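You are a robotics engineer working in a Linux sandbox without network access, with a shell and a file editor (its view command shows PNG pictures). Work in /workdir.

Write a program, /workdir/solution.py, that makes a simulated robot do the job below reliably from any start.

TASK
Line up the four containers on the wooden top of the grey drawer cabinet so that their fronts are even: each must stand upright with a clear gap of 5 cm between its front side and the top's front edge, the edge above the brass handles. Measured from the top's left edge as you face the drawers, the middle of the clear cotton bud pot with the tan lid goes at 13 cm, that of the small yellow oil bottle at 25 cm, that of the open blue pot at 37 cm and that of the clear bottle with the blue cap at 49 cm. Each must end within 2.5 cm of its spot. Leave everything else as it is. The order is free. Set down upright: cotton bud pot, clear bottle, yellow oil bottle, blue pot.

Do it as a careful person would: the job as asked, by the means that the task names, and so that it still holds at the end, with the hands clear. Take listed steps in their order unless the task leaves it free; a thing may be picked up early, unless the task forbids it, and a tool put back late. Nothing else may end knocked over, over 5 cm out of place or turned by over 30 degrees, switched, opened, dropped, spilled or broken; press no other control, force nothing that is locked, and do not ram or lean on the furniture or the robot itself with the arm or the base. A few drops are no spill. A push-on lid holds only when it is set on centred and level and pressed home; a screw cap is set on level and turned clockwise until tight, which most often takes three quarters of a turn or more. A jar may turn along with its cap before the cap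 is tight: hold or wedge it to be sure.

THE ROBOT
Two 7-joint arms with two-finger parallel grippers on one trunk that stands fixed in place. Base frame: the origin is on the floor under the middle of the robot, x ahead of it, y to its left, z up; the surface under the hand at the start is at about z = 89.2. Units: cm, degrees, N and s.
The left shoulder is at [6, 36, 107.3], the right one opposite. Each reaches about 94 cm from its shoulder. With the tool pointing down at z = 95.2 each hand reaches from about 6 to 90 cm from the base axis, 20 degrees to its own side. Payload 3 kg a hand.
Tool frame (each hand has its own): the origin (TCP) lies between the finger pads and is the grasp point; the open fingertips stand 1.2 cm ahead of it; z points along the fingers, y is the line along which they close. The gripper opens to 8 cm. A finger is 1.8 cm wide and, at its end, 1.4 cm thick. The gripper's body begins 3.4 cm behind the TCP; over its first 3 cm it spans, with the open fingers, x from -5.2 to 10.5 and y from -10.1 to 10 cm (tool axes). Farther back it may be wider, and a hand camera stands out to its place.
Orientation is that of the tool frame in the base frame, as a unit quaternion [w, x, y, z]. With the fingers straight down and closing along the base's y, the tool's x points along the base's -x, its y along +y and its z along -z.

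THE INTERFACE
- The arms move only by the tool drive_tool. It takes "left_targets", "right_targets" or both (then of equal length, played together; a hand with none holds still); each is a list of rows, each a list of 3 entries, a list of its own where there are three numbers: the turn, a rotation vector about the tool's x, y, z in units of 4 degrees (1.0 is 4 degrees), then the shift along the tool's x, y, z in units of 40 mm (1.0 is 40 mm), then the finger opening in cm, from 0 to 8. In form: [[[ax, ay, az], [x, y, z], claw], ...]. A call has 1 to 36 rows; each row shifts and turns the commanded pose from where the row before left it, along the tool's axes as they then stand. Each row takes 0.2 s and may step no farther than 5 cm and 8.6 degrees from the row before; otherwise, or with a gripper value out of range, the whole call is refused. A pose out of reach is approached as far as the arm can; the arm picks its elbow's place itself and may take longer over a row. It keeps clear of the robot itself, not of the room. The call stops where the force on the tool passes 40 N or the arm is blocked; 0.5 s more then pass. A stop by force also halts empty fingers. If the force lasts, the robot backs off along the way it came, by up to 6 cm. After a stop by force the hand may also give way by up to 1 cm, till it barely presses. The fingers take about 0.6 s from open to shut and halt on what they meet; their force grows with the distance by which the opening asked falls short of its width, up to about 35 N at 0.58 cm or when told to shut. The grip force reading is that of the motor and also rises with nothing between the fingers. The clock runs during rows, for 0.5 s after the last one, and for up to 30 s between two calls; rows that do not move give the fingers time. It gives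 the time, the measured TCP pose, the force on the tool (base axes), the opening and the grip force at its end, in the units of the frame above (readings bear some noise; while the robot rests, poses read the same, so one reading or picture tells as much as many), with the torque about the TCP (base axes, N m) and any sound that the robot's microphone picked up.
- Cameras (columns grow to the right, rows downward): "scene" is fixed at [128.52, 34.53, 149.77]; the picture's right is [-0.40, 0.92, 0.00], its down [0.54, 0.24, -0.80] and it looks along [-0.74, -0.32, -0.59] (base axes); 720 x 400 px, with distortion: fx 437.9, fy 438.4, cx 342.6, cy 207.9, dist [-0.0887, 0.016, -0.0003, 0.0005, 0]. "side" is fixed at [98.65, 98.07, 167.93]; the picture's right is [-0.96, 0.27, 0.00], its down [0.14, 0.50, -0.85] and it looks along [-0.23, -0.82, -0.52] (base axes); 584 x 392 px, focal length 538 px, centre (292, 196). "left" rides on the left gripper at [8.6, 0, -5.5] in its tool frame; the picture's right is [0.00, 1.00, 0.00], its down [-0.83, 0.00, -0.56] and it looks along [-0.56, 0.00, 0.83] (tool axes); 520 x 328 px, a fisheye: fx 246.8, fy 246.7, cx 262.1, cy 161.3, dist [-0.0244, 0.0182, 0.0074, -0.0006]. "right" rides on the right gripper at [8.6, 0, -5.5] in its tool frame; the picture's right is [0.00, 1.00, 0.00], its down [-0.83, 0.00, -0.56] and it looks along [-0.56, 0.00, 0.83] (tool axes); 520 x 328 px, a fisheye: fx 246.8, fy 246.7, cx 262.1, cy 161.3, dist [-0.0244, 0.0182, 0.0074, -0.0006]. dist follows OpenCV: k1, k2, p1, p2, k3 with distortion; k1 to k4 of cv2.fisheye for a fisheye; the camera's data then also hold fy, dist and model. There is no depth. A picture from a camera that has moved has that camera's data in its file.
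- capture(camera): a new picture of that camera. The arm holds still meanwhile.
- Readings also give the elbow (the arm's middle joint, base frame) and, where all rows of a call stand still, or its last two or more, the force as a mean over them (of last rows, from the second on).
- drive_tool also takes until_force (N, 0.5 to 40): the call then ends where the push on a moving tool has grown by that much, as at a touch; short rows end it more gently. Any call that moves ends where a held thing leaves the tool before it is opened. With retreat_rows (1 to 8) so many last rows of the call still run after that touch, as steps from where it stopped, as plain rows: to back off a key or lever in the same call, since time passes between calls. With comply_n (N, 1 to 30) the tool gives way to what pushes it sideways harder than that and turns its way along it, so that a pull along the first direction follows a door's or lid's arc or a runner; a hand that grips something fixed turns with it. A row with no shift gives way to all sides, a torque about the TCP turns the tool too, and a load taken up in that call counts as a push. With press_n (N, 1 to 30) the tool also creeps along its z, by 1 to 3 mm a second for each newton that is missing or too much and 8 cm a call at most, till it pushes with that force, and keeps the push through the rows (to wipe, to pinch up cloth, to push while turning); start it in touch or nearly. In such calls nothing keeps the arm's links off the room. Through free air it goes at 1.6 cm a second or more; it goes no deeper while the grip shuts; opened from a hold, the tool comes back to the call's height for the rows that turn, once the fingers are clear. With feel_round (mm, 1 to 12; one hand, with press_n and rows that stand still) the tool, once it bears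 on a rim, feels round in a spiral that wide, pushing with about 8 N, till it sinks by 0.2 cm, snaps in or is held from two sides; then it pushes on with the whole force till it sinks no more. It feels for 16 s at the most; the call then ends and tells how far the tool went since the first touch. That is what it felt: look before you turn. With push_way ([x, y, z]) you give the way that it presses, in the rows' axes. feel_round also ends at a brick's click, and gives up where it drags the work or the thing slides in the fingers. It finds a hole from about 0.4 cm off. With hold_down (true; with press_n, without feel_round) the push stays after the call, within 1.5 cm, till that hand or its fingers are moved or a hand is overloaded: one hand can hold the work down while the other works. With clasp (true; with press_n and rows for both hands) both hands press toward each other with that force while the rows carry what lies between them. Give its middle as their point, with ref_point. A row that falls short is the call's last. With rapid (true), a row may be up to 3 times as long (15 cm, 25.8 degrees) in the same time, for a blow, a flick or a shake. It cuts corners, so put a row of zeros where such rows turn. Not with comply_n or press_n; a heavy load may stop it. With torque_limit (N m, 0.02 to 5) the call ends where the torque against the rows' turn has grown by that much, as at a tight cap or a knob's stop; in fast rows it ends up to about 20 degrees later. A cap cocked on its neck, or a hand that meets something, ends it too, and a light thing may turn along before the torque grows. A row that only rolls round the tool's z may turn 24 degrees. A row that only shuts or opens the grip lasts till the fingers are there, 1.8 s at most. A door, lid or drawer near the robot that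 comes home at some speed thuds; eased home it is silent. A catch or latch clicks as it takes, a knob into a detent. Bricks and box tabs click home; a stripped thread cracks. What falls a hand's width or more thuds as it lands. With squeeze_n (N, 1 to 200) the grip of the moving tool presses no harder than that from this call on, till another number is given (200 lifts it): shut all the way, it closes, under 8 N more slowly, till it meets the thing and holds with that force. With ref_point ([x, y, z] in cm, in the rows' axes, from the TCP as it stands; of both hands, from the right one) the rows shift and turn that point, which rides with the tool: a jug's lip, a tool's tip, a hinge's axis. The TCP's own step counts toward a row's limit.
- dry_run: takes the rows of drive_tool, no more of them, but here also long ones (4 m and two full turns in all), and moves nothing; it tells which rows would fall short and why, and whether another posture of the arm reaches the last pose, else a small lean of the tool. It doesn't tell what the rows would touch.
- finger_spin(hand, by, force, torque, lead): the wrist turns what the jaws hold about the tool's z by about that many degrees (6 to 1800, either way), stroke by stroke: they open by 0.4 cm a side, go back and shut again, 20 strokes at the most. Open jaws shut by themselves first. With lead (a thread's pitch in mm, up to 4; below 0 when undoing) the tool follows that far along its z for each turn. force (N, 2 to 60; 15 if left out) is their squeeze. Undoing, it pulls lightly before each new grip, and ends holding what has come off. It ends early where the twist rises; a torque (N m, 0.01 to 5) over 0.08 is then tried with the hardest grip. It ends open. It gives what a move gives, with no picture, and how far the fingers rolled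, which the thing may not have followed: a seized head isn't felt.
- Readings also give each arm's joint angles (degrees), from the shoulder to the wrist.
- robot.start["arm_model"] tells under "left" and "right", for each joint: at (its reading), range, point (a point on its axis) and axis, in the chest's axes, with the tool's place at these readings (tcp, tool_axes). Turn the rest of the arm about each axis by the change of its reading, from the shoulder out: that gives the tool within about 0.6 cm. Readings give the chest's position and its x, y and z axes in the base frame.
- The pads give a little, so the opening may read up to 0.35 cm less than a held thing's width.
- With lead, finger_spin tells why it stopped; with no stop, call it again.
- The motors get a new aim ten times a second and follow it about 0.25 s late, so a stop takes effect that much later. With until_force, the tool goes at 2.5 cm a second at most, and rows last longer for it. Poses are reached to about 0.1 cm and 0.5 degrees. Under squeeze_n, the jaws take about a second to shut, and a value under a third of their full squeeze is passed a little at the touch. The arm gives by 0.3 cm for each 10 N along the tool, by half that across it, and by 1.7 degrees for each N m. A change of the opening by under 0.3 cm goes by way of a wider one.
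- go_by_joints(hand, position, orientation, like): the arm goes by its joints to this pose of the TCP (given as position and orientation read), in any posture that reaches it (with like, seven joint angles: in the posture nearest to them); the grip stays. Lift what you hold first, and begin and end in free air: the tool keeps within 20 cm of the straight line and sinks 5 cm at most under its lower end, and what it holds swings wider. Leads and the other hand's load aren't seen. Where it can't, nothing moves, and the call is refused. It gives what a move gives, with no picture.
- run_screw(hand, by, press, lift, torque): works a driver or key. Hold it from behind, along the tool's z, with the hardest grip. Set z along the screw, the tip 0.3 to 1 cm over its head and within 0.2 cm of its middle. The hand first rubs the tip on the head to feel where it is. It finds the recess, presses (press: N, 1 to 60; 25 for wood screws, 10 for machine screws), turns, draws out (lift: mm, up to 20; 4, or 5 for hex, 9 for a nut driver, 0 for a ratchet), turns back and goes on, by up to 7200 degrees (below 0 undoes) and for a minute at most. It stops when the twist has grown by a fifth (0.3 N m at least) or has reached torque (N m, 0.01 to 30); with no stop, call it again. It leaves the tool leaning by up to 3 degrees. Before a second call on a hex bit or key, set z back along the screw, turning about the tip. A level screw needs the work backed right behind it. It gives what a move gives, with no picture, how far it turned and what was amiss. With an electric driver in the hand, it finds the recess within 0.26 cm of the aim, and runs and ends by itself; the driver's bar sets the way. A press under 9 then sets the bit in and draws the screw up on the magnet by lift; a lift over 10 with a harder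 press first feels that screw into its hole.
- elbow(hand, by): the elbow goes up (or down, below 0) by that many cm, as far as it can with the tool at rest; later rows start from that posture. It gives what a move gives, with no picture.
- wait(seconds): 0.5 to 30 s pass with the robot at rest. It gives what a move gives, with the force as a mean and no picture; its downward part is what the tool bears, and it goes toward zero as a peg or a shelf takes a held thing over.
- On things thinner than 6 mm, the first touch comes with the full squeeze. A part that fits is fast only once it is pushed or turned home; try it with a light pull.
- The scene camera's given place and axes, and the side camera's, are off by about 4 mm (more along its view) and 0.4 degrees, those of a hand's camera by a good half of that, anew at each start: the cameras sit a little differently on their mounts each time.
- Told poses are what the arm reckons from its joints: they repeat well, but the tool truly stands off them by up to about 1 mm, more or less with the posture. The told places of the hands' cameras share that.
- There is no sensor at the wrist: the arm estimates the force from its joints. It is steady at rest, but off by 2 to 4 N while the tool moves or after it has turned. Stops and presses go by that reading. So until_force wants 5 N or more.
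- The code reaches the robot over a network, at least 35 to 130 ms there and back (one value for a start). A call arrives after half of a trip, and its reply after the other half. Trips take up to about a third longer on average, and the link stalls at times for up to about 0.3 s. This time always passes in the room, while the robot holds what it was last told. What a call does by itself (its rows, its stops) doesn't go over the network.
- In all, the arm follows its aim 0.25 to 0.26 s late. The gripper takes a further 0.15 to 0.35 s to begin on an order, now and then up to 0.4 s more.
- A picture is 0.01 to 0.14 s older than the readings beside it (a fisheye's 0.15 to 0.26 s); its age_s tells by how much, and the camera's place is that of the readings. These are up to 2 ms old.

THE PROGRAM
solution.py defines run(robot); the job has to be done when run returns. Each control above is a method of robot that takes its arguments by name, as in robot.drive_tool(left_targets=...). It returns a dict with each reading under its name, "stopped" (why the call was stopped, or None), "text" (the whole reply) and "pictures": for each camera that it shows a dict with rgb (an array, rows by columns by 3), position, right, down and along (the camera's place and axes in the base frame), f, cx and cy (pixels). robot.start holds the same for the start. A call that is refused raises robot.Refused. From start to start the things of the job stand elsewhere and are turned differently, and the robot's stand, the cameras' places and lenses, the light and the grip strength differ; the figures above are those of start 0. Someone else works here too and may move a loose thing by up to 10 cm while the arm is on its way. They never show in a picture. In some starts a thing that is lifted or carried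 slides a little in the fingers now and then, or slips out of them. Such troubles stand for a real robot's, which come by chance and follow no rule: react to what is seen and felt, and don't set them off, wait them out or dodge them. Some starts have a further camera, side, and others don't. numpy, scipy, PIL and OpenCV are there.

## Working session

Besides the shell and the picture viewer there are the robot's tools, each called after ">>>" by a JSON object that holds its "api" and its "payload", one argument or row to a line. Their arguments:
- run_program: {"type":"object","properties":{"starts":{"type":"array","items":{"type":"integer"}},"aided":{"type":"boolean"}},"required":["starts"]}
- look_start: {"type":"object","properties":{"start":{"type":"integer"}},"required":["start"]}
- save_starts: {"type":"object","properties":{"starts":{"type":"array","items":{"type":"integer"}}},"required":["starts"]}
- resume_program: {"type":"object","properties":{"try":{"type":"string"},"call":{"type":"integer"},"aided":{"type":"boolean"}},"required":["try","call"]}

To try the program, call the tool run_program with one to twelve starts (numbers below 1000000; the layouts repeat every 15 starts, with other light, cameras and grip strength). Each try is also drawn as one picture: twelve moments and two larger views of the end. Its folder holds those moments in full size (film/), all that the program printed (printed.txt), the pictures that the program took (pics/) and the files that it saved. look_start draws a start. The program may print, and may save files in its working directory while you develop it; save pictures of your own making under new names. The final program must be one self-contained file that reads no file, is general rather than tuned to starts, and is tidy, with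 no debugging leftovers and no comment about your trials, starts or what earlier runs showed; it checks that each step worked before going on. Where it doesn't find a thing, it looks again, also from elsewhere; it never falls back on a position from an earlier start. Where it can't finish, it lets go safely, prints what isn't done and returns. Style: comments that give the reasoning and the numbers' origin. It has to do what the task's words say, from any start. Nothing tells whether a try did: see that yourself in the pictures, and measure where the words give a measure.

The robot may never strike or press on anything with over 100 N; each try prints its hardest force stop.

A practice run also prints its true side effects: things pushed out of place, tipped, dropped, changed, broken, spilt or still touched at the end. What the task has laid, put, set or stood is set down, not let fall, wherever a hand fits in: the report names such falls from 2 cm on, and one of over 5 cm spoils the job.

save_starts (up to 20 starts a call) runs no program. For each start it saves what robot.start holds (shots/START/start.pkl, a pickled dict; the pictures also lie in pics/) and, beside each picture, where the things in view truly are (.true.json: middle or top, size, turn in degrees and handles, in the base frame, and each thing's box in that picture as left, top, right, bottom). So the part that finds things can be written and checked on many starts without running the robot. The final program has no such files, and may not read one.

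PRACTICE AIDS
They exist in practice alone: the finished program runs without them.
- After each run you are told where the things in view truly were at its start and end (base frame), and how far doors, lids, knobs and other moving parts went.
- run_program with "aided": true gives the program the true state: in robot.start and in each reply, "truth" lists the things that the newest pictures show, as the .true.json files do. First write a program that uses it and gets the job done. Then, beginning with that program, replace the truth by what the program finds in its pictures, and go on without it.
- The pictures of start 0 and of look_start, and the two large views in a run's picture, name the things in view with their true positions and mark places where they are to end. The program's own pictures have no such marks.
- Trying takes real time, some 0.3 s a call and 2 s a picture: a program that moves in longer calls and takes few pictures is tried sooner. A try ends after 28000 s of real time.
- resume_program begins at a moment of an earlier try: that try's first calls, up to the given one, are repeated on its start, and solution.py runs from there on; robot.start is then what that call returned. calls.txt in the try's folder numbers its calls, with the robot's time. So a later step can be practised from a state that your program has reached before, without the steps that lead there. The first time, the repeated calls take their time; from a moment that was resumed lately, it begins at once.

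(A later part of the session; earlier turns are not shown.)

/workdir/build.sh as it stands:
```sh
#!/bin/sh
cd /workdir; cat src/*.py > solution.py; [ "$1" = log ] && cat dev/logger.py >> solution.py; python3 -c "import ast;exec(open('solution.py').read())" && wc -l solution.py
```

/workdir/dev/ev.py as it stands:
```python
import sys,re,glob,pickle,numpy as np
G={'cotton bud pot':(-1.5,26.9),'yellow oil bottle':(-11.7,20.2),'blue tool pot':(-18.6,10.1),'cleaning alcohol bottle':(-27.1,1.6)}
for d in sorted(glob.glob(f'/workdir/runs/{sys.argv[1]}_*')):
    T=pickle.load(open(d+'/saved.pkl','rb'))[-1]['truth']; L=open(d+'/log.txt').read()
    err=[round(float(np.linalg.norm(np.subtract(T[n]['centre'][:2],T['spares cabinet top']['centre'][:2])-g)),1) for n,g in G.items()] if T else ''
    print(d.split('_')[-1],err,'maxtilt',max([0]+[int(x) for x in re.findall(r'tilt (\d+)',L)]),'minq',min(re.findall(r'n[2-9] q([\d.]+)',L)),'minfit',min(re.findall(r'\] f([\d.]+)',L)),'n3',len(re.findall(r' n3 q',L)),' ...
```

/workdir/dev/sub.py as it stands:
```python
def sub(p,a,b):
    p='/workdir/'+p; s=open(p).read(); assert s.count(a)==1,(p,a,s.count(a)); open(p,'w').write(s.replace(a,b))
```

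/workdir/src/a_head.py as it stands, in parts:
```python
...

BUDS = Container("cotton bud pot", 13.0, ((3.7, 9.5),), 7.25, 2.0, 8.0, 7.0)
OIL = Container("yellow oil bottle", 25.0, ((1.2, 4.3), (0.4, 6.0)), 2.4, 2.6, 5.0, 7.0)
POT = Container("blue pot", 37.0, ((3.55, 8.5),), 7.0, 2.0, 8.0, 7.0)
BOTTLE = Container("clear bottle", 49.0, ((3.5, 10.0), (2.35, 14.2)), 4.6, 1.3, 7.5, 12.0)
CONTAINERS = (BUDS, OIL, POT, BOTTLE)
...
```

```bash
cd /workdir && cat src/d_arms.py src/e_job.py
```

```text
# ---------------------------------------------------------------- moving the arms

MAX_ROWS, ROW_CM, ROW_DEGREES = 36, 4.0, 4.0  # drive_tool's limit and units
# The way per row of 0.2 s; drive_tool allows 5 cm and 8.6 degrees.
TRAVEL_STEP, NEAR_STEP, CARRY_STEP, TOUCH_STEP, TURN_STEP = 4.0, 2.0, 1.0, 0.4, 7.0
# The force reading is off by up to 4 N in motion, and drifts most on the longer ways.
TOUCH_FORCE, BUMP_FORCE = 7.0, 10.0


class Arms:
    """Turns poses into drive_tool's rows, and keeps the latest readings."""

    def __init__(self, robot):
        self.robot, self.state = robot, robot.start
        chest, axes = np.array(robot.start["chest position"]), np.array(robot.start["chest axes"])
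        self.shoulders = {hand: chest + robot.start["arm_model"][hand]["point"][0] @ axes for hand in HANDS}
        self.opening = dict.fromkeys(HANDS, FULL_OPENING)  # what every row asks of the fingers
        self.parked_joints = {}

    def frame(self, hand):
        w, x, y, z = self.state[f"{hand}_orientation"]
        return np.array(self.state[f"{hand}_position"]), Rotation.from_quat([x, y, z, w])

    def pose(self, hand):
        position, rotation = self.frame(hand)
        _, closing, fingers = rotation.as_matrix().T
        yaw = np.degrees(np.arctan2(-closing[0], closing[1]))
        return np.array([*position, yaw, np.degrees(np.arctan2(fingers[:2] @ heading(yaw), -fingers[2]))])

    def width(self, hand):
        return self.state[f"{hand}_width"]

    def within_reach(self, hand, pose):
        """The pose, drawn level toward the shoulder by as much as it is out of reach."""
        pose = np.array(pose, float)
        shoulder = self.shoulders[hand]
        arm = wrist_of(shoulder, pose[:3], tool_rotation(*pose[3:]).apply([0, 0, 1])) - shoulder
        pose[:2] -= unit(arm[:2]) * max(0.0, np.hypot(*arm[:2]) - np.sqrt((WRIST_REACH + 0.1) ** 2 - arm[2] ** 2))
        return pose

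    def spaced(self, hand, poses, step):
        """One pose a row along the way through the given ones, at half the pace in the first row and the last."""
        way = np.array([self.pose(hand), *poses])
        lengths = np.maximum(distance(way[1:, :3], way[:-1, :3]) / step,
                             distance(way[1:, 3:], way[:-1, 3:]) / min(TURN_STEP, 4.0 * step))
        marks = np.cumsum([0.0, *(lengths + 1e-6)])
        pace = np.array([0.5, *np.ones(int(marks[-1])), 0.5])
        return np.column_stack([np.interp(np.cumsum(pace) / pace.sum() * marks[-1], marks, column) for column in way.T])

    def rows(self, hand, poses):
        position, rotation = self.frame(hand)
        rows = []
        for pose in poses:
            turned = tool_rotation(*pose[3:])
            rows.append([((rotation.inv() * turned).as_rotvec(degrees=True) / ROW_DEGREES).tolist(),
                         (rotation.inv().apply(pose[:3] - position) / ROW_CM).tolist(), self.opening[hand]])
            position, rotation = pose[:3], turned
        return rows

    def can_follow(self, hand, poses):
        return "fall short" not in self.robot.dry_run(**{f"{hand}_targets": self.rows(hand, poses)})["text"]

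    def drive(self, hand, rows, **options):
        self.state = self.robot.drive_tool(**{f"{hand}_targets": rows}, **options)
        return not self.state["stopped"]

    def move(self, hand, poses, step, **options):
        """Go through the poses and tell whether the hand arrived: an arm can fall short without a stop."""
        rows = self.rows(hand, self.spaced(hand, poses, step))
        for first in range(0, len(rows), MAX_ROWS):
            if not self.drive(hand, rows[first:first + MAX_ROWS], **options):
                return False
        return self.is_at(hand, poses[-1])

    def is_at(self, hand, pose):
        """Allows six times the 0.1 cm and 0.5 degrees to which poses are reached."""
        now = self.pose(hand)
        return distance(now[:3], pose[:3]) < 0.6 and distance(now[3:], pose[3:]) < 3.0

    def rise(self, hand, z, step):
        pose = self.pose(hand)
        return pose[2] > z - 0.2 or self.move(hand, [self.within_reach(hand, [*pose[:2], z, *pose[3:]])], step)

    def park(self, hand, by_way_of=()):
        self.opening[hand] = FULL_OPENING
        if self.is_at(hand, PARKED[hand]) or self.move(hand, [*by_way_of, PARKED[hand]], TRAVEL_STEP):
            self.unwind(hand)
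        return self.is_at(hand, PARKED[hand])

    def unwind(self, hand):
        """Give a parked arm the posture back in which it first parked.

        A round trip of the tool is not one of the joints: left alone, the elbow wanders outward and the shoulder
        winds up toward its stop. Up to 15 degrees of that do no harm.
        """
        joints = self.state[f"{hand}_joint angles"]
        first = self.parked_joints.setdefault(hand, list(joints))
        if np.abs(np.subtract(joints, first)).max() > 15.0:
            with contextlib.suppress(self.robot.Refused):  # the dry run before each grip tells if the posture won't do
                self.state = self.robot.go_by_joints(hand=hand, position=self.state[f"{hand}_position"],
                                                     orientation=self.state[f"{hand}_orientation"], like=first)

    def fingers(self, hand, opening, **options):
        """The first row lasts till the fingers are there; the others let the grip settle."""
        self.opening[hand] = opening
        self.drive(hand, [[[0, 0, 0], [0, 0, 0], opening]] * 3, **options)


# ---------------------------------------------------------------- looking

# Changes to the parking poses, for a second and a third look at the top from higher up and farther back.
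OTHER_OUTLOOKS = ([-8.0, 0.0, 6.0, 20.0, 0.0], [-4.0, 0.0, 8.0, -25.0, -10.0])
# (hand, u, v, yaw from the direction of v) for steep looks between the containers, from four sides. They are taken
# 35 cm over the top, which clears the 30 cm of the parts cabinet.
LOOKOUTS = (("left", 20.0, 2.0, -5.0), ("right", 52.0, 20.0, 75.0), ("left", 2.0, 8.0, -40.0), ("right", 40.0, 14.0, 35.0))


class Eyes:
    """Takes the pictures and keeps what is known from them."""

    def __init__(self, robot, arms):
        self.robot, self.arms = robot, arms
        self.cameras = {hand: Camera(robot.start["pictures"][hand], *arms.frame(hand)) for hand in HANDS}
        self.top = None
        self.surveyed = {}     # each container's place in the latest survey
        self.corrections = {}  # its place in a survey, with where a close look then showed it
        self.alarms = []       # places at which a stray container has been reported

    def view(self, hand):
        return View(self.robot.capture(camera=hand)["pictures"][hand], self.cameras[hand], self.arms.width(hand))

    def find_top(self):
        """Calibrate the cameras and measure the top, if need be from other places. Gives it, or None."""
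        taken = {hand: [View(self.robot.start["pictures"][hand], self.cameras[hand], self.arms.width(hand))]
                 for hand in HANDS}
        for change in (np.zeros(5), *OTHER_OUTLOOKS):
            for hand in HANDS:
                self.arms.move(hand, [PARKED[hand] + change], TRAVEL_STEP)
            for hand in HANDS:
                taken[hand].append(self.view(hand))
                self.cameras[hand].calibrate(taken[hand])  # against several backgrounds, so that none misleads
            self.top = find_top([taken[hand][-1] for hand in HANDS])
            if self.top:
                break
        return self.top

    def survey(self):
        """With both hands parked: the places of the containers that are seen standing upright on the top."""
        views = [self.view(hand) for hand in HANDS]
        found = {item: locate(views, item, self.top) for item in CONTAINERS}
        for hand, u, v, turn in LOOKOUTS:
            doubtful = [item for item, (match, _) in found.items() if match < SURE_MATCH]
            if not doubtful:
                break
            pose = [*at_height(self.top.to_base([u, v]), 35.0), self.top.yaw + turn, 0.0]
            self.arms.move(hand, [self.arms.within_reach(hand, pose)], TRAVEL_STEP)
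            views.append(self.view(hand))
            self.arms.park(hand)
            found.update({item: locate(views, item, self.top) for item in doubtful})
        self.surveyed = {item: at for item, (match, at) in found.items() if match > FAIR_MATCH}
        places = dict(self.surveyed)
        # A close look stays the better measure for as long as the container looks the same from afar.
        for item, (rough, exact) in self.corrections.items():
            if item in places and distance(rough, places[item]) < 0.5:
                places[item] = exact
        return places

    def standing(self, view, item, near):
        """The exact place of a container that a close view shows standing near that place, or None."""
        self.corrections.pop(item, None)  # this look supersedes an earlier one
        at, match = fit_outline([view], item, [*near, 0.0], (2.0, 2.0, 0.2))  # 0.2 for the camera's own height
        # The wood's grain can give a fair match too, but not the colours. At the search's border it is no fit.
        seen = match > SURE_MATCH or (match > FAIR_MATCH and presence(view, item, at[:2]) > 0.3)
        return at[:2] if seen and distance(at[:2], near) < 2.5 else None

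    def correct(self, item, exact):
        self.corrections[item] = (self.surveyed[item], exact)

    def stray(self, views, places):
        """A container that these views clearly show away from its place, or None.

        One that is merely not seen may be behind the arm. No place is reported twice: a survey follows each report.
        """
        for item, believed in places.items():
            if max(presence(view, item, believed) for view in views) < 0.5:
                match, at = locate(views, item, self.top)
                if match > SURE_MATCH and distance(at, [believed, *self.alarms]).min() > 3.0:
                    self.alarms.append(at)
                    return item
        return None


# ---------------------------------------------------------------- the job

IN_PLACE = 1.2  # about half of the task's 2.5 cm; the rest is for the errors of measuring the top and the container
PATIENCE = 8    # the setbacks after which a container is given up


class Setback(Exception):
    """A step did not work; the message tells what was seen or felt."""


def require(condition, otherwise):
    if not condition:
        raise Setback(otherwise)


class Job:
    def __init__(self, robot):
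        self.arms = Arms(robot)
        self.eyes = Eyes(robot, self.arms)
        self.top = self.planner = None
        self.places = {}

    def gate(self, move, pose):
        """Where free travel ends on the way to this pose, and begins on the way back.

        It lies above all containers, so far back that a leaning hand's camera sees down to the top, and 14 cm
        from the parts cabinet, which is more than the hand stands out as it turns.
        """
        xy = pose[:2] - 18.0 * np.sin(np.radians(pose[4])) * heading(pose[3])
        xy -= max(self.top.from_base(xy)[1] - (self.top.free_depth - 14.0), 0.0) * self.top.axes[1]
        return self.arms.within_reach(move.hand, [*xy, move.grip.travel_z, *pose[3:]])

    def look(self, move):
        """A view from the working hand, provided that neither camera shows another container to have been moved."""
        parked, working = self.eyes.view(other_hand(move.hand)), self.eyes.view(move.hand)
        stray = self.eyes.stray([working, parked], without(self.places, move.item))
        if stray:
            raise Setback(f"the {stray.name} has moved")
        return working

    def sight(self, move):
        """The container's place as the working hand sees it now."""
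        at = self.eyes.standing(self.look(move), move.item, move.path[0])
        require(at is not None, "it is not where it stood")
        return at

    def reach_round(self, move):
        """Bring the open fingers round the container, with a look at the gate and one from just above it."""
        arms, hand, grip, planned = self.arms, move.hand, move.grip, move.path[0]
        arms.opening[hand] = move.item.opening
        require(arms.move(hand, [self.gate(move, move.pick(planned))], TRAVEL_STEP), "the hand did not get to it")
        self.sight(move)

        lifts = (grip.travel_z - TOP_Z - grip.height, grip.hover)
        way = [arms.within_reach(hand, move.pick(planned, lift)) for lift in lifts]
        require(arms.can_follow(hand, way + move.carry_poses()[::3]), "the arm cannot follow the planned way")
        require(arms.move(hand, way, NEAR_STEP, until_force=BUMP_FORCE), "the hand was stopped above it")
        at = self.sight(move)
        self.eyes.correct(move.item, at)
        off = distance(at, planned)  # 0.3 cm always fit into LEAST_ROOM; from 1 cm on, the way is planned anew
        require(off < 0.3 or (off < 1.0 and self.planner.fits(move, at, self.places)), "it stands off the planned place")

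        # The last correction sideways is made while the fingertips are still above the container.
        way = [arms.within_reach(hand, move.pick(at, lift)) for lift in (grip.hover - 0.7, 0.0)]
        require(arms.move(hand, way, TOUCH_STEP, until_force=TOUCH_FORCE), "the fingers did not get round it")

    def holds(self, move):
        """The pads give by up to 0.35 cm, and the containers' widths change by as much with the place of the grip."""
        return -0.7 < self.arms.width(move.hand) - move.item.grip_width < 0.35

    def carry(self, move):
        """Grip, lift and carry in legs of under 9 cm, before each of which the hold is felt and seen."""
        arms, hand = self.arms, move.hand
        arms.fingers(hand, 0.0, squeeze_n=move.item.squeeze)
        require(self.holds(move), "the fingers did not shut on it")
        require(arms.rise(hand, arms.pose(hand)[2] + LIFT, TOUCH_STEP), "it did not come up")
        length = distance(move.path[1:], move.path[:-1]).sum()
        for leg in np.array_split(move.carry_poses()[1:], 1 + int(length / 9.0)):
            held = move.grip.held_at(arms.pose(hand))
            seen, _ = fit_outline([self.look(move)], move.item, [*held[:2], LIFT / 2], (0.5, 0.5, 0.8 * LIFT))
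            # A small slide does no harm, but a container that drags along the top may tip.
            require(self.holds(move) and seen[2] > 0.4 * LIFT, "it slid in the fingers")
            require(arms.move(hand, leg, CARRY_STEP), "the carry was stopped")

    def let_go(self, move):
        """From any point of a move: set down what is held, open, go straight up and park."""
        arms, hand, grip = self.arms, move.hand, move.grip
        if arms.opening[hand] == 0.0:
            if arms.width(hand) > 1.0:
                # Aim 1 mm into the top; the touch ends it, early if the container has slid down.
                down = arms.pose(hand)
                down[2] = TOP_Z + grip.height - 0.1
                arms.move(hand, [down], TOUCH_STEP, until_force=TOUCH_FORCE)
            for _ in range(3):
                arms.fingers(hand, move.item.opening)
                if arms.width(hand) > move.item.opening - 0.3:
                    break
        arms.rise(hand, TOP_Z + move.item.height + HOVER, CARRY_STEP)
        arms.rise(hand, grip.travel_z, NEAR_STEP)
        arms.park(hand, [self.gate(move, arms.pose(hand))])

    def look_round(self):
        require(all([self.arms.park(hand) for hand in HANDS]), "a hand did not get back to its parking place")
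        self.places = self.eyes.survey()

    def undone(self):
        return [item for item in CONTAINERS
                if item not in self.places or distance(self.places[item], self.top.spot(item)) > IN_PLACE]

    def line_up(self):
        self.top = self.eyes.find_top()
        require(self.top, "the cabinet's wooden top was not found")
        self.planner = Planner(self.top, self.arms.shoulders)
        self.look_round()
        for _ in range(PATIENCE * len(CONTAINERS)):
            failed = [move.item for move in self.planner.setbacks]
            todo = [item for item in self.undone() if item in self.places and failed.count(item) < PATIENCE]
            move = self.planner.next_move(self.places, todo)
            if move is None:
                break
            try:
                self.reach_round(move)
                self.carry(move)
            except Setback as setback:
                print(f"The {move.item.name}: {setback}. Looking again.")
                self.planner.setbacks.append(move)
            finally:
                self.let_go(move)
            self.look_round()  # this also checks the container just set down, and all before it

    def report(self):
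        for item in self.undone():
            if item in self.places:
                off = distance(self.places[item], self.top.spot(item))
                print(f"Not done: the {item.name} was last seen {off:.1f} cm from its spot.")
            else:
                print(f"Not done: the {item.name} was not seen standing on the top.")
        if not self.undone():
            print("All four containers stand on their spots.")


def run(robot):
    job = Job(robot)
    try:
        job.line_up()
    except (Setback, robot.Refused) as reason:
        print(f"Stopped: {reason}.")
    job.report()
```

```bash
cd /workdir/dev && python3 - <<'E'
from sub import sub
sub('src/a_head.py','((3.7, 9.5),), 7.25, 2.0, 8.0, 7.0)','((3.7, 9.5),), 7.3, 1.1, 8.0, 12.0)  # by its lid, the widest part')
sub('src/a_head.py','2.4, 2.6, 5.0, 7.0)','2.4, 2.6, 5.0, 10.0)')
sub('src/a_head.py','7.0, 2.0, 8.0, 7.0)','7.0, 2.0, 8.0, 12.0)')
sub('src/a_head.py','4.6, 1.3, 7.5, 12.0)','4.6, 1.3, 7.5, 20.0)')
E
cd /workdir && ./build.sh log && grep -n "Container(" solution.py; cat dev/logger.py; cat dev/force_shallow.py; cat dev/slips.py
```

```text
1146 solution.py
47:BUDS = Container("cotton bud pot", 13.0, ((3.7, 9.5),), 7.3, 1.1, 8.0, 12.0)  # by its lid, the widest part
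48:OIL = Container("yellow oil bottle", 25.0, ((1.2, 4.3), (0.4, 6.0)), 2.4, 2.6, 5.0, 10.0)
49:POT = Container("blue pot", 37.0, ((3.55, 8.5),), 7.0, 2.0, 8.0, 12.0)
50:BOTTLE = Container("clear bottle", 49.0, ((3.5, 10.0), (2.35, 14.2)), 4.6, 1.3, 7.5, 20.0)


import pickle,builtins,sys as _sys
SAVED=[]; np.set_printoptions(suppress=True)
def log(*a):
    with open('log.txt','a') as f: builtins.print(*a,file=f)
def print(*a):
    log('PRINT',*a); builtins.print(*a)
def _wrap(owner,name,show):
    get=(lambda:owner[name]) if isinstance(owner,dict) else (lambda:getattr(owner,name))
    f=get()
    def g(*a,**k):
        r=f(*a,**k); t=show(r,*a)
        if t: log(t)
        return r
    owner.__setitem__(name,g) if isinstance(owner,dict) else setattr(owner,name,g)
_wrap(Planner,'next_move',lambda m,*a:m and 'MOVE %s %s t%d s%.1f y%d>%d c%.1f %s>%s'%(m.item.name,m.hand,m.grip.tilt,m.grip.short,m.yaws[0],m.yaws[-1],m.cost,m.path[0].round(2),m.path[-1].round(2)))
_wrap(globals(),'locate',lambda r,v,item,top:'    locate %s n%d q%.2f %s'%(item.name,len(v),r[0],None if r[1] is None else r[1].round(2)))
_wrap(globals(),'fit_outline',lambda r,v,item,at,reach:_sys._getframe(2).f_code.co_name!='locate' and '    fit %s %s -> %s f%.2f p%.2f'%(item.name,np.round(at,2),r[0].round(2),r[1],presence(v[0],item,r[0][:2])))
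_wrap(globals(),'find_top',lambda r,v:'TOP %s shifts %s'%(r,[x.camera.shift.round(2) for x in v]))
class Log:
    def __init__(s,r):
        s.r=r; s.start=r.start; s.Refused=r.Refused; s.T={}; s.upd(r.start); s.last=r.start
    def upd(s,r):
        for t in r.get('truth',[]):
            o=s.T.get(t['name'])
            if o and 'size' in t and (o['centre']!=t['centre'] or o['tilt']!=t['tilt']): log('        truth',t['name'],o['centre'],'->',t['centre'],'tilt',t['tilt'],'yaw',t['yaw'])
            s.T[t['name']]=t
    def __getattr__(s,n):
        def f(**k):
            try: r=getattr(s.r,n)(**k)
            except s.Refused as e: log('REFUSED',n,e); raise
            s.upd(r)
            if n=='drive_tool':
                s.last=r; h='left' if 'left_targets' in k else 'right'
                log('  t%.1f'%r['t'],h,len(k[h+'_targets']),{a:b for a,b in k.items() if 'targets' not in a} or '',r[h+'_position'],'w',r[h+'_width'],r[h+'_gripper_force'],'F',r[h+'_wrist_force'],'q',[round(x) for x in r[h+'_joint angles']],r['stopped'] or '',{a:b for a,b in r.items() if not a.startswith(('left','right','chest')) and a not in('t','text','stopped','pictures','truth')} or '')
            if n=='go_by_joints':
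                s.last=r; h=k['hand']; log('  t%.1f'%r['t'],h,'J','',r[h+'_position'],'w',r[h+'_width'],'F',r[h+'_wrist_force'],'q',[round(x) for x in r[h+'_joint angles']],r['stopped'] or '')
            if n=='dry_run': log('    dry',r['text'][:300])
            if n=='capture':
                c=k['camera']; p=dict(r['pictures'][c]); p['png']=cv2.imencode('.png',p.pop('rgb'))[1]
                fr=_sys._getframe(2); m=fr.f_locals.get('move')
                while m and c==m.hand and fr.f_code.co_name in('look','sight'): fr=fr.f_back
                SAVED.append(dict(cam=c,tag=(fr.f_code.co_name,m and m.item.name),pic=p,truth=dict(s.T),state={k:v for k,v in s.last.items() if k not in('pictures','truth')}))
                log('    pic',len(SAVED)-1,c,fr.f_code.co_name)
            return r
        return f
_run=run
def run(robot):
    try: _run(Log(robot))
    finally: pickle.dump(SAVED,open('saved.pkl','wb'))

_gf=grips_for
@functools.lru_cache(maxsize=None)
def grips_for(item):
    gs=_gf(item)
    for g in gs:
        g.cost = (0.0 if g.short>1 else 150.0) + 0.1*abs(g.tilt-52)
    return sorted(gs,key=lambda g:g.cost)
import re,glob,sys,numpy as np
NM={'cotton bud pot':'cotton bud pot','yellow oil bottle':'yellow oil bottle','blue pot':'blue tool pot','clear bottle':'cleaning alcohol bottle'}
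n=0
for d in sorted(sum((glob.glob('/workdir/runs/%s_*'%a) for a in sys.argv[1:]),[])):
    for b in open(d+'/log.txt').read().split('\nMOVE ')[1:]:
        m=re.match(r'(.*) (left|right) t(\d+) ?s?([\d.]*)',b)
        if 'squeeze_n' not in b: continue
        n+=1; b=b[b.index('squeeze_n'):]
        T=re.findall(r'truth %s .* -> (\[.*\]) tilt (\d+)'%NM[m[1]],b); z=[eval(t[0])[2] for t in T]; tl=[int(t[1]) for t in T]
        P=re.findall(r'PRINT The .*?: (.*?)\.',b)
        if P or max(tl+[0])>1: print(d[-11:],m[1][:3],'t'+m[3],'s'+m[4],'z',z,'tilt',max(tl+[0]),'w',re.findall(r' w ([\d.]+) ',b)[:4],P)
print(n,'carries')
```

>>> {"api": "run_program", "payload": {
  "starts": [20,21,22,35,36,37,44,45],
  "aided": true
}}

```text
start 20: the program ran to its end; ended at 129 s after 98 calls; force stops 0; side effects: none; picture: runs/015_start20/film.png
truly, at the start (base frame, cm): cotton bud pot middle [77.4, 10.0, 93.9], turned -64.0 degrees; spares cabinet top middle [74.8, -4.1, 88.1], turned -45.0 degrees; cleaning alcohol bottle middle [49.4, -11.7, 96.0], turned -165.0 degrees; yellow oil bottle middle [67.0, 8.1, 92.2], turned 86.0 degrees; blue tool pot middle [69.4, -6.5, 93.5], turned -159.0 degrees; cap middle [49.4, -11.7, 102.1], turned -165.0 degrees; top right parts cabinet drawer middle [80.2, -27.7, 112.5], slid to 0.0 (shut 0.0, open 12.5); middle right parts cabinet drawer middle [80.2, -27.7, 102.7], slid to 0.0 (shut 0.0, open 12.5); bottom right parts cabinet drawer middle [80.2, -27.7, 93.0], slid to 0.0 (shut 0.0, open 12.5); top middle parts cabinet drawer middle [89.3, -18.6, 112.5], slid to 0.0 (shut 0.0, open 12.5); middle middle parts cabinet drawer middle [89.3, -18.6, 102.7], slid to 0.0 (shut 0.0, open 12.5)
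truly, at the end (base frame, cm): cotton bud pot middle [73.3, 22.8, 93.9], turned -64.0 degrees; spares cabinet top middle [74.8, -4.1, 88.1], turned -45.0 degrees; cleaning alcohol bottle middle [47.8, -2.5, 96.0], turned -164.0 degrees; yellow oil bottle middle [63.3, 15.8, 92.2], turned 86.0 degrees; blue tool pot middle [56.5, 6.0, 93.5], turned -161.0 degrees; cap middle [47.8, -2.5, 102.1], turned -164.0 degrees; top right parts cabinet drawer middle [80.2, -27.7, 112.5], slid to 0.0 (shut 0.0, open 12.5); middle right parts cabinet drawer middle [80.2, -27.7, 102.7], slid to 0.0 (shut 0.0, open 12.5)
truly, parts that move: top right parts cabinet drawer slides from 0 (shut) to 125 (open) mm: 0 at the start, 0 to 0 on the way, 0 at the end; middle right parts cabinet drawer slides from 0 (shut) to 125 (open) mm: 0 at the start, 0 to 0 on the way, 0 at the end; bottom right parts cabinet drawer slides from 0 (shut) to 125 (open) mm: 0 at the start, 0 to 0 on the way, 0 at the end; top middle parts cabinet drawer slides from 0 (shut) to 125 (open) mm: 0 at the start, 0 to 0 on the way, 0 at the end; middle middle parts cabinet drawer slides from 0 (shut) to 125 (open) mm: 0 at the start, 0 to 0 on the way, 0 at the end; top spares cabinet drawer slides from 0 (shut) to 475 (open) mm: 0 at the start, 0 to 0 on the way, 0 at the end; top left parts cabinet drawer slides from 0 (shut) to 125 (open) mm: 0 at the start, 0 to 0 on the way, 0 at the end; middle left parts cabinet drawer slides from 0 (shut) to 125 (open) mm: 0 at the start, 0 to 0 on the way, 0 at the end
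All four containers stand on their spots.

start 21: the program ran to its end; ended at 162 s after 109 calls; force stops 0; side effects: none; picture: runs/015_start21/film.png
truly, at the start (base frame, cm): cotton bud pot middle [78.8, 10.8, 93.9], turned 157.0 degrees; spares cabinet top middle [78.4, -7.6, 88.1], turned -45.0 degrees; cleaning alcohol bottle middle [61.3, -2.6, 96.0], turned 137.0 degrees; yellow oil bottle middle [71.2, 3.1, 92.2], turned 165.0 degrees; blue tool pot middle [78.7, -11.8, 93.5], turned 151.0 degrees; cap middle [61.3, -2.6, 102.1], turned 137.0 degrees; top right parts cabinet drawer middle [83.7, -31.2, 112.5], slid to 0.0 (shut 0.0, open 12.5); middle right parts cabinet drawer middle [83.7, -31.2, 102.7], slid to 0.0 (shut 0.0, open 12.5); top middle parts cabinet drawer middle [92.9, -22.1, 112.5], slid to 0.0 (shut 0.0, open 12.5)
truly, at the end (base frame, cm): cotton bud pot middle [76.6, 19.0, 93.9], turned 152.0 degrees; spares cabinet top middle [78.4, -7.6, 88.1], turned -45.0 degrees; cleaning alcohol bottle middle [50.8, -6.3, 96.0], turned 136.0 degrees; yellow oil bottle middle [66.4, 12.3, 92.2], turned 160.0 degrees; blue tool pot middle [59.8, 2.1, 93.5], turned -169.0 degrees; cap middle [50.8, -6.3, 102.1], turned 136.0 degrees; top right parts cabinet drawer middle [83.7, -31.2, 112.5], slid to 0.0 (shut 0.0, open 12.5)
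truly, parts that move: top right parts cabinet drawer slides from 0 (shut) to 125 (open) mm: 0 at the start, 0 to 0 on the way, 0 at the end; middle right parts cabinet drawer slides from 0 (shut) to 125 (open) mm: 0 at the start, 0 to 0 on the way, 0 at the end; top middle parts cabinet drawer slides from 0 (shut) to 125 (open) mm: 0 at the start, 0 to 0 on the way, 0 at the end; top spares cabinet drawer slides from 0 (shut) to 475 (open) mm: 0 at the start, 0 to 0 on the way, 0 at the end; top left parts cabinet drawer slides from 0 (shut) to 125 (open) mm: 0 at the start, 0 to 0 on the way, 0 at the end; middle left parts cabinet drawer slides from 0 (shut) to 125 (open) mm: 0 at the start, 0 to 0 on the way, 0 at the end; middle middle parts cabinet drawer slides from 0 (shut) to 125 (open) mm: 0 at the start, 0 to 0 on the way, 0 at the end; bottom left parts cabinet drawer slides from 0 (shut) to 125 (open) mm: 0 at the start, 0 to 0 on the way, 0 at the end
The cotton bud pot: it is not where it stood. Looking again.
All four containers stand on their spots.

start 22: the program ran to its end; ended at 135 s after 102 calls; force stops 0; side effects: none; picture: runs/015_start22/film.png
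truly, at the start (base frame, cm): cotton bud pot middle [72.1, 7.8, 93.9], turned -67.0 degrees; spares cabinet top middle [81.9, -11.2, 88.1], turned -45.0 degrees; cleaning alcohol bottle middle [56.4, -21.6, 96.0], turned -178.0 degrees; yellow oil bottle middle [78.7, -4.0, 92.2], turned -28.0 degrees; blue tool pot middle [74.5, -11.0, 93.5], turned 154.0 degrees; cap middle [56.4, -21.6, 102.1], turned -178.0 degrees; top right parts cabinet drawer middle [87.2, -34.8, 112.5], slid to 0.0 (shut 0.0, open 12.5); middle right parts cabinet drawer middle [87.2, -34.8, 102.7], slid to 0.0 (shut 0.0, open 12.5); top middle parts cabinet drawer middle [96.4, -25.7, 112.5], slid to 0.0 (shut 0.0, open 12.5)
truly, at the end (base frame, cm): cotton bud pot middle [80.6, 15.5, 93.9], turned -66.0 degrees; spares cabinet top middle [81.9, -11.2, 88.1], turned -45.0 degrees; cleaning alcohol bottle middle [54.8, -9.6, 96.0], turned -178.0 degrees; yellow oil bottle middle [70.3, 8.9, 92.2], turned 32.0 degrees; blue tool pot middle [63.5, -1.1, 93.5], turned 154.0 degrees; cap middle [54.8, -9.6, 102.1], turned -178.0 degrees
truly, parts that move: top right parts cabinet drawer slides from 0 (shut) to 125 (open) mm: 0 at the start, 0 to 0 on the way, 0 at the end; middle right parts cabinet drawer slides from 0 (shut) to 125 (open) mm: 0 at the start, 0 to 0 on the way, 0 at the end; top middle parts cabinet drawer slides from 0 (shut) to 125 (open) mm: 0 at the start, 0 to 0 on the way, 0 at the end; top spares cabinet drawer slides from 0 (shut) to 475 (open) mm: 0 at the start, 0 to 0 on the way, 0 at the end; middle middle parts cabinet drawer slides from 0 (shut) to 125 (open) mm: 0 at the start, 0 to 0 on the way, 0 at the end; top left parts cabinet drawer slides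 from 0 (shut) to 125 (open) mm: 0 at the start, 0 to 0 on the way, 0 at the end; middle left parts cabinet drawer slides from 0 (shut) to 125 (open) mm: 0 at the start, 0 to 0 on the way, 0 at the end; second spares cabinet drawer slides from 0 (shut) to 475 (open) mm: 0 at the start, 0 to 0 on the way, 0 at the end
All four containers stand on their spots.

start 35: the program ran to its end; ended at 178 s after 139 calls; force stops 0; side effects: none; picture: runs/015_start35/film.png
truly, at the start (base frame, cm): cotton bud pot middle [77.4, 10.0, 93.9], turned -64.0 degrees; spares cabinet top middle [74.8, -4.1, 88.1], turned -45.0 degrees; cleaning alcohol bottle middle [49.4, -11.7, 96.0], turned -165.0 degrees; yellow oil bottle middle [67.0, 8.1, 92.2], turned 86.0 degrees; blue tool pot middle [69.4, -6.5, 93.5], turned -159.0 degrees; top right parts cabinet drawer middle [80.2, -27.7, 112.5], slid to 0.0 (shut 0.0, open 12.5); cap middle [49.4, -11.7, 102.1], turned -165.0 degrees; middle right parts cabinet drawer middle [80.2, -27.7, 102.7], slid to 0.0 (shut 0.0, open 12.5); bottom right parts cabinet drawer middle [80.2, -27.7, 93.0], slid to 0.0 (shut 0.0, open 12.5); top middle parts cabinet drawer middle [89.3, -18.6, 112.5], slid to 0.0 (shut 0.0, open 12.5); middle middle parts cabinet drawer middle [89.3, -18.6, 102.7], slid to 0.0 (shut 0.0, open 12.5); bottom middle parts cabinet drawer middle [89.3, -18.6, 93.0], slid to 0.0 (shut 0.0, open 12.5); top left parts cabinet drawer middle [98.5, -9.4, 112.5], slid to 0.0 (shut 0.0, open 12.5); middle left parts cabinet drawer middle [98.5, -9.4, 102.7], slid to 0.0 (shut 0.0, open 12.5)
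truly, at the end (base frame, cm): cotton bud pot middle [73.0, 22.7, 93.9], turned -63.0 degrees; spares cabinet top middle [74.8, -4.1, 88.1], turned -45.0 degrees; cleaning alcohol bottle middle [47.3, -2.7, 96.0], turned -165.0 degrees; yellow oil bottle middle [63.0, 15.7, 92.2], turned 86.0 degrees; blue tool pot middle [56.1, 5.6, 93.5], turned -168.0 degrees; cap middle [47.3, -2.7, 102.1], turned -165.0 degrees; top right parts cabinet drawer middle [80.2, -27.7, 112.5], slid to 0.0 (shut 0.0, open 12.5); middle right parts cabinet drawer middle [80.2, -27.7, 102.7], slid to 0.0 (shut 0.0, open 12.5)
truly, parts that move: top right parts cabinet drawer slides from 0 (shut) to 125 (open) mm: 0 at the start, 0 to 0 on the way, 0 at the end; middle right parts cabinet drawer slides from 0 (shut) to 125 (open) mm: 0 at the start, 0 to 0 on the way, 0 at the end; bottom right parts cabinet drawer slides from 0 (shut) to 125 (open) mm: 0 at the start, 0 to 0 on the way, 0 at the end; top middle parts cabinet drawer slides from 0 (shut) to 125 (open) mm: 0 at the start, 0 to 0 on the way, 0 at the end; middle middle parts cabinet drawer slides from 0 (shut) to 125 (open) mm: 0 at the start, 0 to 0 on the way, 0 at the end; bottom middle parts cabinet drawer slides from 0 (shut) to 125 (open) mm: 0 at the start, 0 to 0 on the way, 0 at the end; top left parts cabinet drawer slides from 0 (shut) to 125 (open) mm: 0 at the start, 0 to 0 on the way, 0 at the end; middle left parts cabinet drawer slides from 0 (shut) to 125 (open) mm: 0 at the start, 0 to 0 on the way, 0 at the end
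The blue pot: it slid in the fingers. Looking again.
The blue pot: it slid in the fingers. Looking again.
All four containers stand on their spots.

start 36: the program ran to its end; ended at 168 s after 117 calls; force stops 0; side effects: none; picture: runs/015_start36/film.png
truly, at the start (base frame, cm): cotton bud pot middle [78.8, 10.8, 93.9], turned 157.0 degrees; spares cabinet top middle [78.4, -7.6, 88.1], turned -45.0 degrees; cleaning alcohol bottle middle [61.3, -2.6, 96.0], turned 137.0 degrees; yellow oil bottle middle [71.2, 3.1, 92.2], turned 165.0 degrees; blue tool pot middle [78.7, -11.8, 93.5], turned 151.0 degrees; cap middle [61.3, -2.6, 102.1], turned 137.0 degrees; top right parts cabinet drawer middle [83.7, -31.2, 112.5], slid to 0.0 (shut 0.0, open 12.5); middle right parts cabinet drawer middle [83.7, -31.2, 102.7], slid to 0.0 (shut 0.0, open 12.5); top middle parts cabinet drawer middle [92.9, -22.1, 112.5], slid to 0.0 (shut 0.0, open 12.5)
truly, at the end (base frame, cm): cotton bud pot middle [76.9, 19.1, 93.9], turned 156.0 degrees; spares cabinet top middle [78.4, -7.6, 88.1], turned -45.0 degrees; cleaning alcohol bottle middle [51.2, -6.2, 96.0], turned 136.0 degrees; yellow oil bottle middle [66.8, 12.4, 92.2], turned 161.0 degrees; blue tool pot middle [60.0, 2.1, 93.5], turned -168.0 degrees; cap middle [51.2, -6.2, 102.1], turned 136.0 degrees; top right parts cabinet drawer middle [83.7, -31.2, 112.5], slid to 0.0 (shut 0.0, open 12.5)
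truly, parts that move: top right parts cabinet drawer slides from 0 (shut) to 125 (open) mm: 0 at the start, 0 to 0 on the way, 0 at the end; middle right parts cabinet drawer slides from 0 (shut) to 125 (open) mm: 0 at the start, 0 to 0 on the way, 0 at the end; top middle parts cabinet drawer slides from 0 (shut) to 125 (open) mm: 0 at the start, 0 to 0 on the way, 0 at the end; top spares cabinet drawer slides from 0 (shut) to 475 (open) mm: 0 at the start, 0 to 0 on the way, 0 at the end; top left parts cabinet drawer slides from 0 (shut) to 125 (open) mm: 0 at the start, 0 to 0 on the way, 0 at the end; middle left parts cabinet drawer slides from 0 (shut) to 125 (open) mm: 0 at the start, 0 to 0 on the way, 0 at the end; middle middle parts cabinet drawer slides from 0 (shut) to 125 (open) mm: 0 at the start, 0 to 0 on the way, 0 at the end; bottom left parts cabinet drawer slides from 0 (shut) to 125 (open) mm: 0 at the start, 0 to 0 on the way, 0 at the end
The yellow oil bottle: it slid in the fingers. Looking again.
All four containers stand on their spots.

start 37: the program ran to its end; ended at 142 s after 102 calls; force stops 0; side effects: none; picture: runs/015_start37/film.png
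truly, at the start (base frame, cm): cotton bud pot middle [72.1, 7.8, 93.9], turned -67.0 degrees; spares cabinet top middle [81.9, -11.1, 88.1], turned -45.0 degrees; cleaning alcohol bottle middle [56.4, -21.5, 96.0], turned -178.0 degrees; yellow oil bottle middle [78.7, -4.0, 92.2], turned -28.0 degrees; blue tool pot middle [74.5, -10.9, 93.5], turned 154.0 degrees; cap middle [56.4, -21.5, 102.1], turned -178.0 degrees; top right parts cabinet drawer middle [87.3, -34.8, 112.5], slid to 0.0 (shut 0.0, open 12.5); middle right parts cabinet drawer middle [87.3, -34.8, 102.7], slid to 0.0 (shut 0.0, open 12.5); top middle parts cabinet drawer middle [96.4, -25.6, 112.5], slid to 0.0 (shut 0.0, open 12.5)
truly, at the end (base frame, cm): cotton bud pot middle [80.2, 15.6, 93.9], turned -67.0 degrees; spares cabinet top middle [81.9, -11.1, 88.1], turned -45.0 degrees; cleaning alcohol bottle middle [54.4, -9.7, 96.0], turned -177.0 degrees; yellow oil bottle middle [70.0, 8.9, 92.2], turned 38.0 degrees; blue tool pot middle [63.1, -1.2, 93.5], turned 154.0 degrees; cap middle [54.4, -9.7, 102.1], turned -177.0 degrees
truly, parts that move: top right parts cabinet drawer slides from 0 (shut) to 125 (open) mm: 0 at the start, 0 to 0 on the way, 0 at the end; middle right parts cabinet drawer slides from 0 (shut) to 125 (open) mm: 0 at the start, 0 to 0 on the way, 0 at the end; top middle parts cabinet drawer slides from 0 (shut) to 125 (open) mm: 0 at the start, 0 to 0 on the way, 0 at the end; top spares cabinet drawer slides from 0 (shut) to 475 (open) mm: 0 at the start, 0 to 0 on the way, 0 at the end; middle middle parts cabinet drawer slides from 0 (shut) to 125 (open) mm: 0 at the start, 0 to 0 on the way, 0 at the end; second spares cabinet drawer slides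 from 0 (shut) to 475 (open) mm: 0 at the start, 0 to 0 on the way, 0 at the end; middle left parts cabinet drawer slides from 0 (shut) to 125 (open) mm: 0 at the start, 0 to 0 on the way, 0 at the end; bottom left parts cabinet drawer slides from 0 (shut) to 125 (open) mm: 0 at the start, 0 to 0 on the way, 0 at the end
All four containers stand on their spots.

start 44: the program ran to its end; ended at 150 s after 106 calls; force stops 0; side effects: none; picture: runs/015_start44/film.png
truly, at the start (base frame, cm): cotton bud pot middle [88.0, 15.2, 93.9], turned 178.0 degrees; spares cabinet top middle [81.9, -11.1, 88.1], turned -45.0 degrees; cleaning alcohol bottle middle [67.0, -18.1, 96.0], turned 27.0 degrees; yellow oil bottle middle [74.7, 2.2, 92.2], turned 66.0 degrees; blue tool pot middle [78.4, -10.9, 93.5], turned 34.0 degrees; cap middle [67.0, -18.1, 102.1], turned 27.0 degrees; top right parts cabinet drawer middle [87.3, -34.8, 112.5], slid to 0.0 (shut 0.0, open 12.5); middle right parts cabinet drawer middle [87.3, -34.8, 102.7], slid to 0.0 (shut 0.0, open 12.5); top middle parts cabinet drawer middle [96.4, -25.6, 112.5], slid to 0.0 (shut 0.0, open 12.5); middle middle parts cabinet drawer middle [96.4, -25.6, 102.7], slid to 0.0 (shut 0.0, open 12.5); bottom right parts cabinet drawer middle [87.3, -34.8, 93.0], slid to 0.0 (shut 0.0, open 12.5); bottom middle parts cabinet drawer middle [96.4, -25.6, 93.0], slid to 0.0 (shut 0.0, open 12.5); top left parts cabinet drawer middle [105.5, -16.5, 112.5], slid to 0.0 (shut 0.0, open 12.5); middle left parts cabinet drawer middle [105.5, -16.5, 102.7], slid to 0.0 (shut 0.0, open 12.5); top spares cabinet drawer middle [76.0, -5.3, 77.9], slid to 0.0 (shut 0.0, open 47.5)
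truly, at the end (base frame, cm): cotton bud pot middle [79.8, 15.7, 93.9], turned 178.0 degrees; spares cabinet top middle [81.9, -11.1, 88.1], turned -45.0 degrees; cleaning alcohol bottle middle [54.2, -9.6, 96.0], turned 27.0 degrees; yellow oil bottle middle [69.6, 9.1, 92.2], turned 66.0 degrees; blue tool pot middle [62.9, -1.1, 93.5], turned 74.0 degrees; cap middle [54.2, -9.6, 102.1], turned 27.0 degrees
truly, parts that move: top right parts cabinet drawer slides from 0 (shut) to 125 (open) mm: 0 at the start, 0 to 0 on the way, 0 at the end; middle right parts cabinet drawer slides from 0 (shut) to 125 (open) mm: 0 at the start, 0 to 0 on the way, 0 at the end; top middle parts cabinet drawer slides from 0 (shut) to 125 (open) mm: 0 at the start, 0 to 0 on the way, 0 at the end; middle middle parts cabinet drawer slides from 0 (shut) to 125 (open) mm: 0 at the start, 0 to 0 on the way, 0 at the end; bottom right parts cabinet drawer slides from 0 (shut) to 125 (open) mm: 0 at the start, 0 to 0 on the way, 0 at the end; bottom middle parts cabinet drawer slides from 0 (shut) to 125 (open) mm: 0 at the start, 0 to 0 on the way, 0 at the end; top left parts cabinet drawer slides from 0 (shut) to 125 (open) mm: 0 at the start, 0 to 0 on the way, 0 at the end; middle left parts cabinet drawer slides from 0 (shut) to 125 (open) mm: 0 at the start, 0 to 0 on the way, 0 at the end
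The blue pot: it stands off the planned place. Looking again.
All four containers stand on their spots.

start 45: the program ran to its end; ended at 151 s after 100 calls; force stops 0; side effects: none; picture: runs/015_start45/film.png
truly, at the start (base frame, cm): cotton bud pot middle [93.8, 15.2, 93.9], turned 41.0 degrees; spares cabinet top middle [85.4, -7.6, 88.1], turned -45.0 degrees; cleaning alcohol bottle middle [67.4, -2.0, 96.0], turned 176.0 degrees; yellow oil bottle middle [77.4, 2.7, 92.2], turned 101.0 degrees; blue tool pot middle [80.0, -5.3, 93.5], turned -157.0 degrees; cap middle [67.4, -2.0, 102.1], turned 176.0 degrees; top right parts cabinet drawer middle [90.8, -31.2, 112.5], slid to 0.0 (shut 0.0, open 12.5); middle right parts cabinet drawer middle [90.8, -31.2, 102.7], slid to 0.0 (shut 0.0, open 12.5); bottom right parts cabinet drawer middle [90.8, -31.2, 93.0], slid to 0.0 (shut 0.0, open 12.5); top middle parts cabinet drawer middle [99.9, -22.1, 112.5], slid to 0.0 (shut 0.0, open 12.5); middle middle parts cabinet drawer middle [99.9, -22.1, 102.7], slid to 0.0 (shut 0.0, open 12.5)
truly, at the end (base frame, cm): cotton bud pot middle [83.5, 19.3, 93.9], turned 41.0 degrees; spares cabinet top middle [85.4, -7.6, 88.1], turned -45.0 degrees; cleaning alcohol bottle middle [58.0, -6.3, 96.0], turned 176.0 degrees; yellow oil bottle middle [73.5, 12.4, 92.2], turned 131.0 degrees; blue tool pot middle [66.6, 2.2, 93.5], turned 147.0 degrees; cap middle [58.0, -6.3, 102.1], turned 176.0 degrees
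truly, parts that move: top right parts cabinet drawer slides from 0 (shut) to 125 (open) mm: 0 at the start, 0 to 0 on the way, 0 at the end; middle right parts cabinet drawer slides from 0 (shut) to 125 (open) mm: 0 at the start, 0 to 0 on the way, 0 at the end; bottom right parts cabinet drawer slides from 0 (shut) to 125 (open) mm: 0 at the start, 0 to 0 on the way, 0 at the end; top middle parts cabinet drawer slides from 0 (shut) to 125 (open) mm: 0 at the start, 0 to 0 on the way, 0 at the end; middle middle parts cabinet drawer slides from 0 (shut) to 125 (open) mm: 0 at the start, 0 to 0 on the way, 0 at the end; top spares cabinet drawer slides from 0 (shut) to 475 (open) mm: 0 at the start, 0 to 0 on the way, 0 at the end; bottom middle parts cabinet drawer slides from 0 (shut) to 125 (open) mm: 0 at the start, 0 to 0 on the way, 0 at the end; middle left parts cabinet drawer slides from 0 (shut) to 125 (open) mm: 0 at the start, 0 to 0 on the way, 0 at the end
All four containers stand on their spots.
```

```bash
cd /workdir && python3 dev/ev.py 015; python3 dev/slips.py 015; grep -h -A30 "MOVE cotton" runs/015_*/log.txt | grep -E "MOVE cotton|squeeze" | cut -c1-170
```

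```text
start20 [0.0, 0.4, 0.3, 0.1] maxtilt 1 minq 0.00 minfit 0.24 n3 0 yelL28 bluR0 cotL10 cleR0
start21 [0.4, 0.4, 0.4, 0.6] maxtilt 1 minq 0.00 minfit 0.23 n3 0 cotL10 cotL0 cleR0 yelL10 bluR0
start22 [0.3, 0.1, 0.2, 0.0] maxtilt 1 minq 0.00 minfit 0.37 n3 0 cotL10 yelL28 bluR0 cleR0
start35 [0.3, 0.4, 0.4, 0.4] maxtilt 1 minq 0.00 minfit 0.30 n3 0 yelL28 cotL10 bluR0 bluR0 bluL0 cleR0
start36 [0.2, 0.2, 0.4, 0.2] maxtilt 1 minq 0.00 minfit 0.29 n3 0 cotL10 cleR0 yelL10 yelL10 bluR0
start37 [0.3, 0.3, 0.3, 0.4] maxtilt 1 minq 0.00 minfit 0.31 n3 0 cotL10 yelL28 bluR0 cleR0
start44 [0.6, 0.6, 0.4, 0.6] maxtilt 1 minq 0.00 minfit 0.30 n3 0 yelL10 cotL28 bluR0 bluR0 cleR0
start45 [0.4, 0.3, 0.4, 0.4] maxtilt 1 minq 0.00 minfit 0.45 n3 0 cleR0 yelL28 cotL42 bluL20
015_start35 blu t0 s0.0 z [94.9, 95.0, 95.0, 93.5] tilt 1 w ['7.02', '7.02', '7.02', '6.98'] ['it slid in the fingers']
015_start35 blu t0 s0.0 z [93.5, 93.5] tilt 0 w ['7.06', '7.16', '7.16', '7.99'] ['it slid in the fingers']
015_start36 yel t10 s0.1 z [93.7, 92.2, 92.2, 92.2] tilt 1 w ['2.37', '2.37', '2.3', '2.3'] ['it slid in the fingers']
35 carries
MOVE cotton bud pot left t10 s0.1 y-15>-15 c0.7 [77.41 10.09]>[73.33 22.72]
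  t88.5 left 3 {'squeeze_n': 12.0} [77.26, 10.02, 97.59] w 7.33 12.6 F [-1.0, 1.2, 0.9] q [14, 38, 8, 80, -7, 52, 9]  
MOVE cotton bud pot left t10 s0.1 y-15>-15 c0.6 [78.63 10.6 ]>[76.68 19.02]
MOVE cotton bud pot left t0 s0.0 y-15>-15 c0.4 [70.31 14.57]>[76.68 19.02]
  t49.5 left 3 {'squeeze_n': 12.0} [70.6, 14.47, 97.6] w 7.34 9.7 F [-1.6, -1.1, -0.1] q [18, 28, 0, 93, 0, 58, 3]  
MOVE cotton bud pot left t10 s0.1 y-20>-20 c0.7 [72.23  8.17]>[80.59 15.69]
  t23.5 left 3 {'squeeze_n': 12.0} [72.07, 7.92, 97.62] w 7.31 8.6 F [-1.5, 0.1, -1.0] q [25, 30, -3, 93, 1, 47, 2]  
MOVE cotton bud pot left t10 s0.1 y-15>-15 c0.7 [77.19 10.2 ]>[72.96 22.62]
  t58.9 left 3 {'squeeze_n': 12.0} [77.33, 10.05, 97.58] w 7.34 9.8 F [-0.1, -0.5, 0.4] q [14, 38, 8, 80, -7, 53, 9]  
MOVE cotton bud pot left t10 s0.1 y-15>-15 c0.6 [78.92 10.67]>[76.92 19.04]
  t32.5 left 3 {'squeeze_n': 12.0} [78.64, 10.69, 97.59] w 7.3 11.7 F [1.2, -1.7, 0.3] q [20, 40, -1, 77, 0, 53, 4]  
MOVE cotton bud pot left t10 s0.1 y-20>-20 c0.7 [71.81  8.2 ]>[79.98 15.6 ]
  t24.8 left 3 {'squeeze_n': 12.0} [71.82, 7.76, 97.57] w 7.32 10.1 F [0.3, 0.8, -0.4] q [24, 29, -1, 94, 0, 46, 4]  
MOVE cotton bud pot left t28 s0.3 y-15>-15 c1.1 [87.49 15.49]>[79.85 15.75]
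  t61.9 left 3 {'squeeze_n': 12.0} [87.67, 15.18, 97.6] w 7.33 10.4 F [-0.9, 0.9, -0.3] q [19, 48, -7, 70, 9, 34, -5]  
MOVE cotton bud pot left t42 s0.5 y-15>-15 c3.4 [93.64 15.3 ]>[83.62 19.24]
  t101.9 left 3 {'squeeze_n': 12.0} [93.44, 15.21, 97.72] w 7.36 10.6 F [0.3, -0.7, 2.4] q [17, 59, -6, 57, 11, 22, -8]  
```

```bash
cd /workdir && ./build.sh log && cat dev/force_shallow.py >> solution.py
```

```text
1146 solution.py
```

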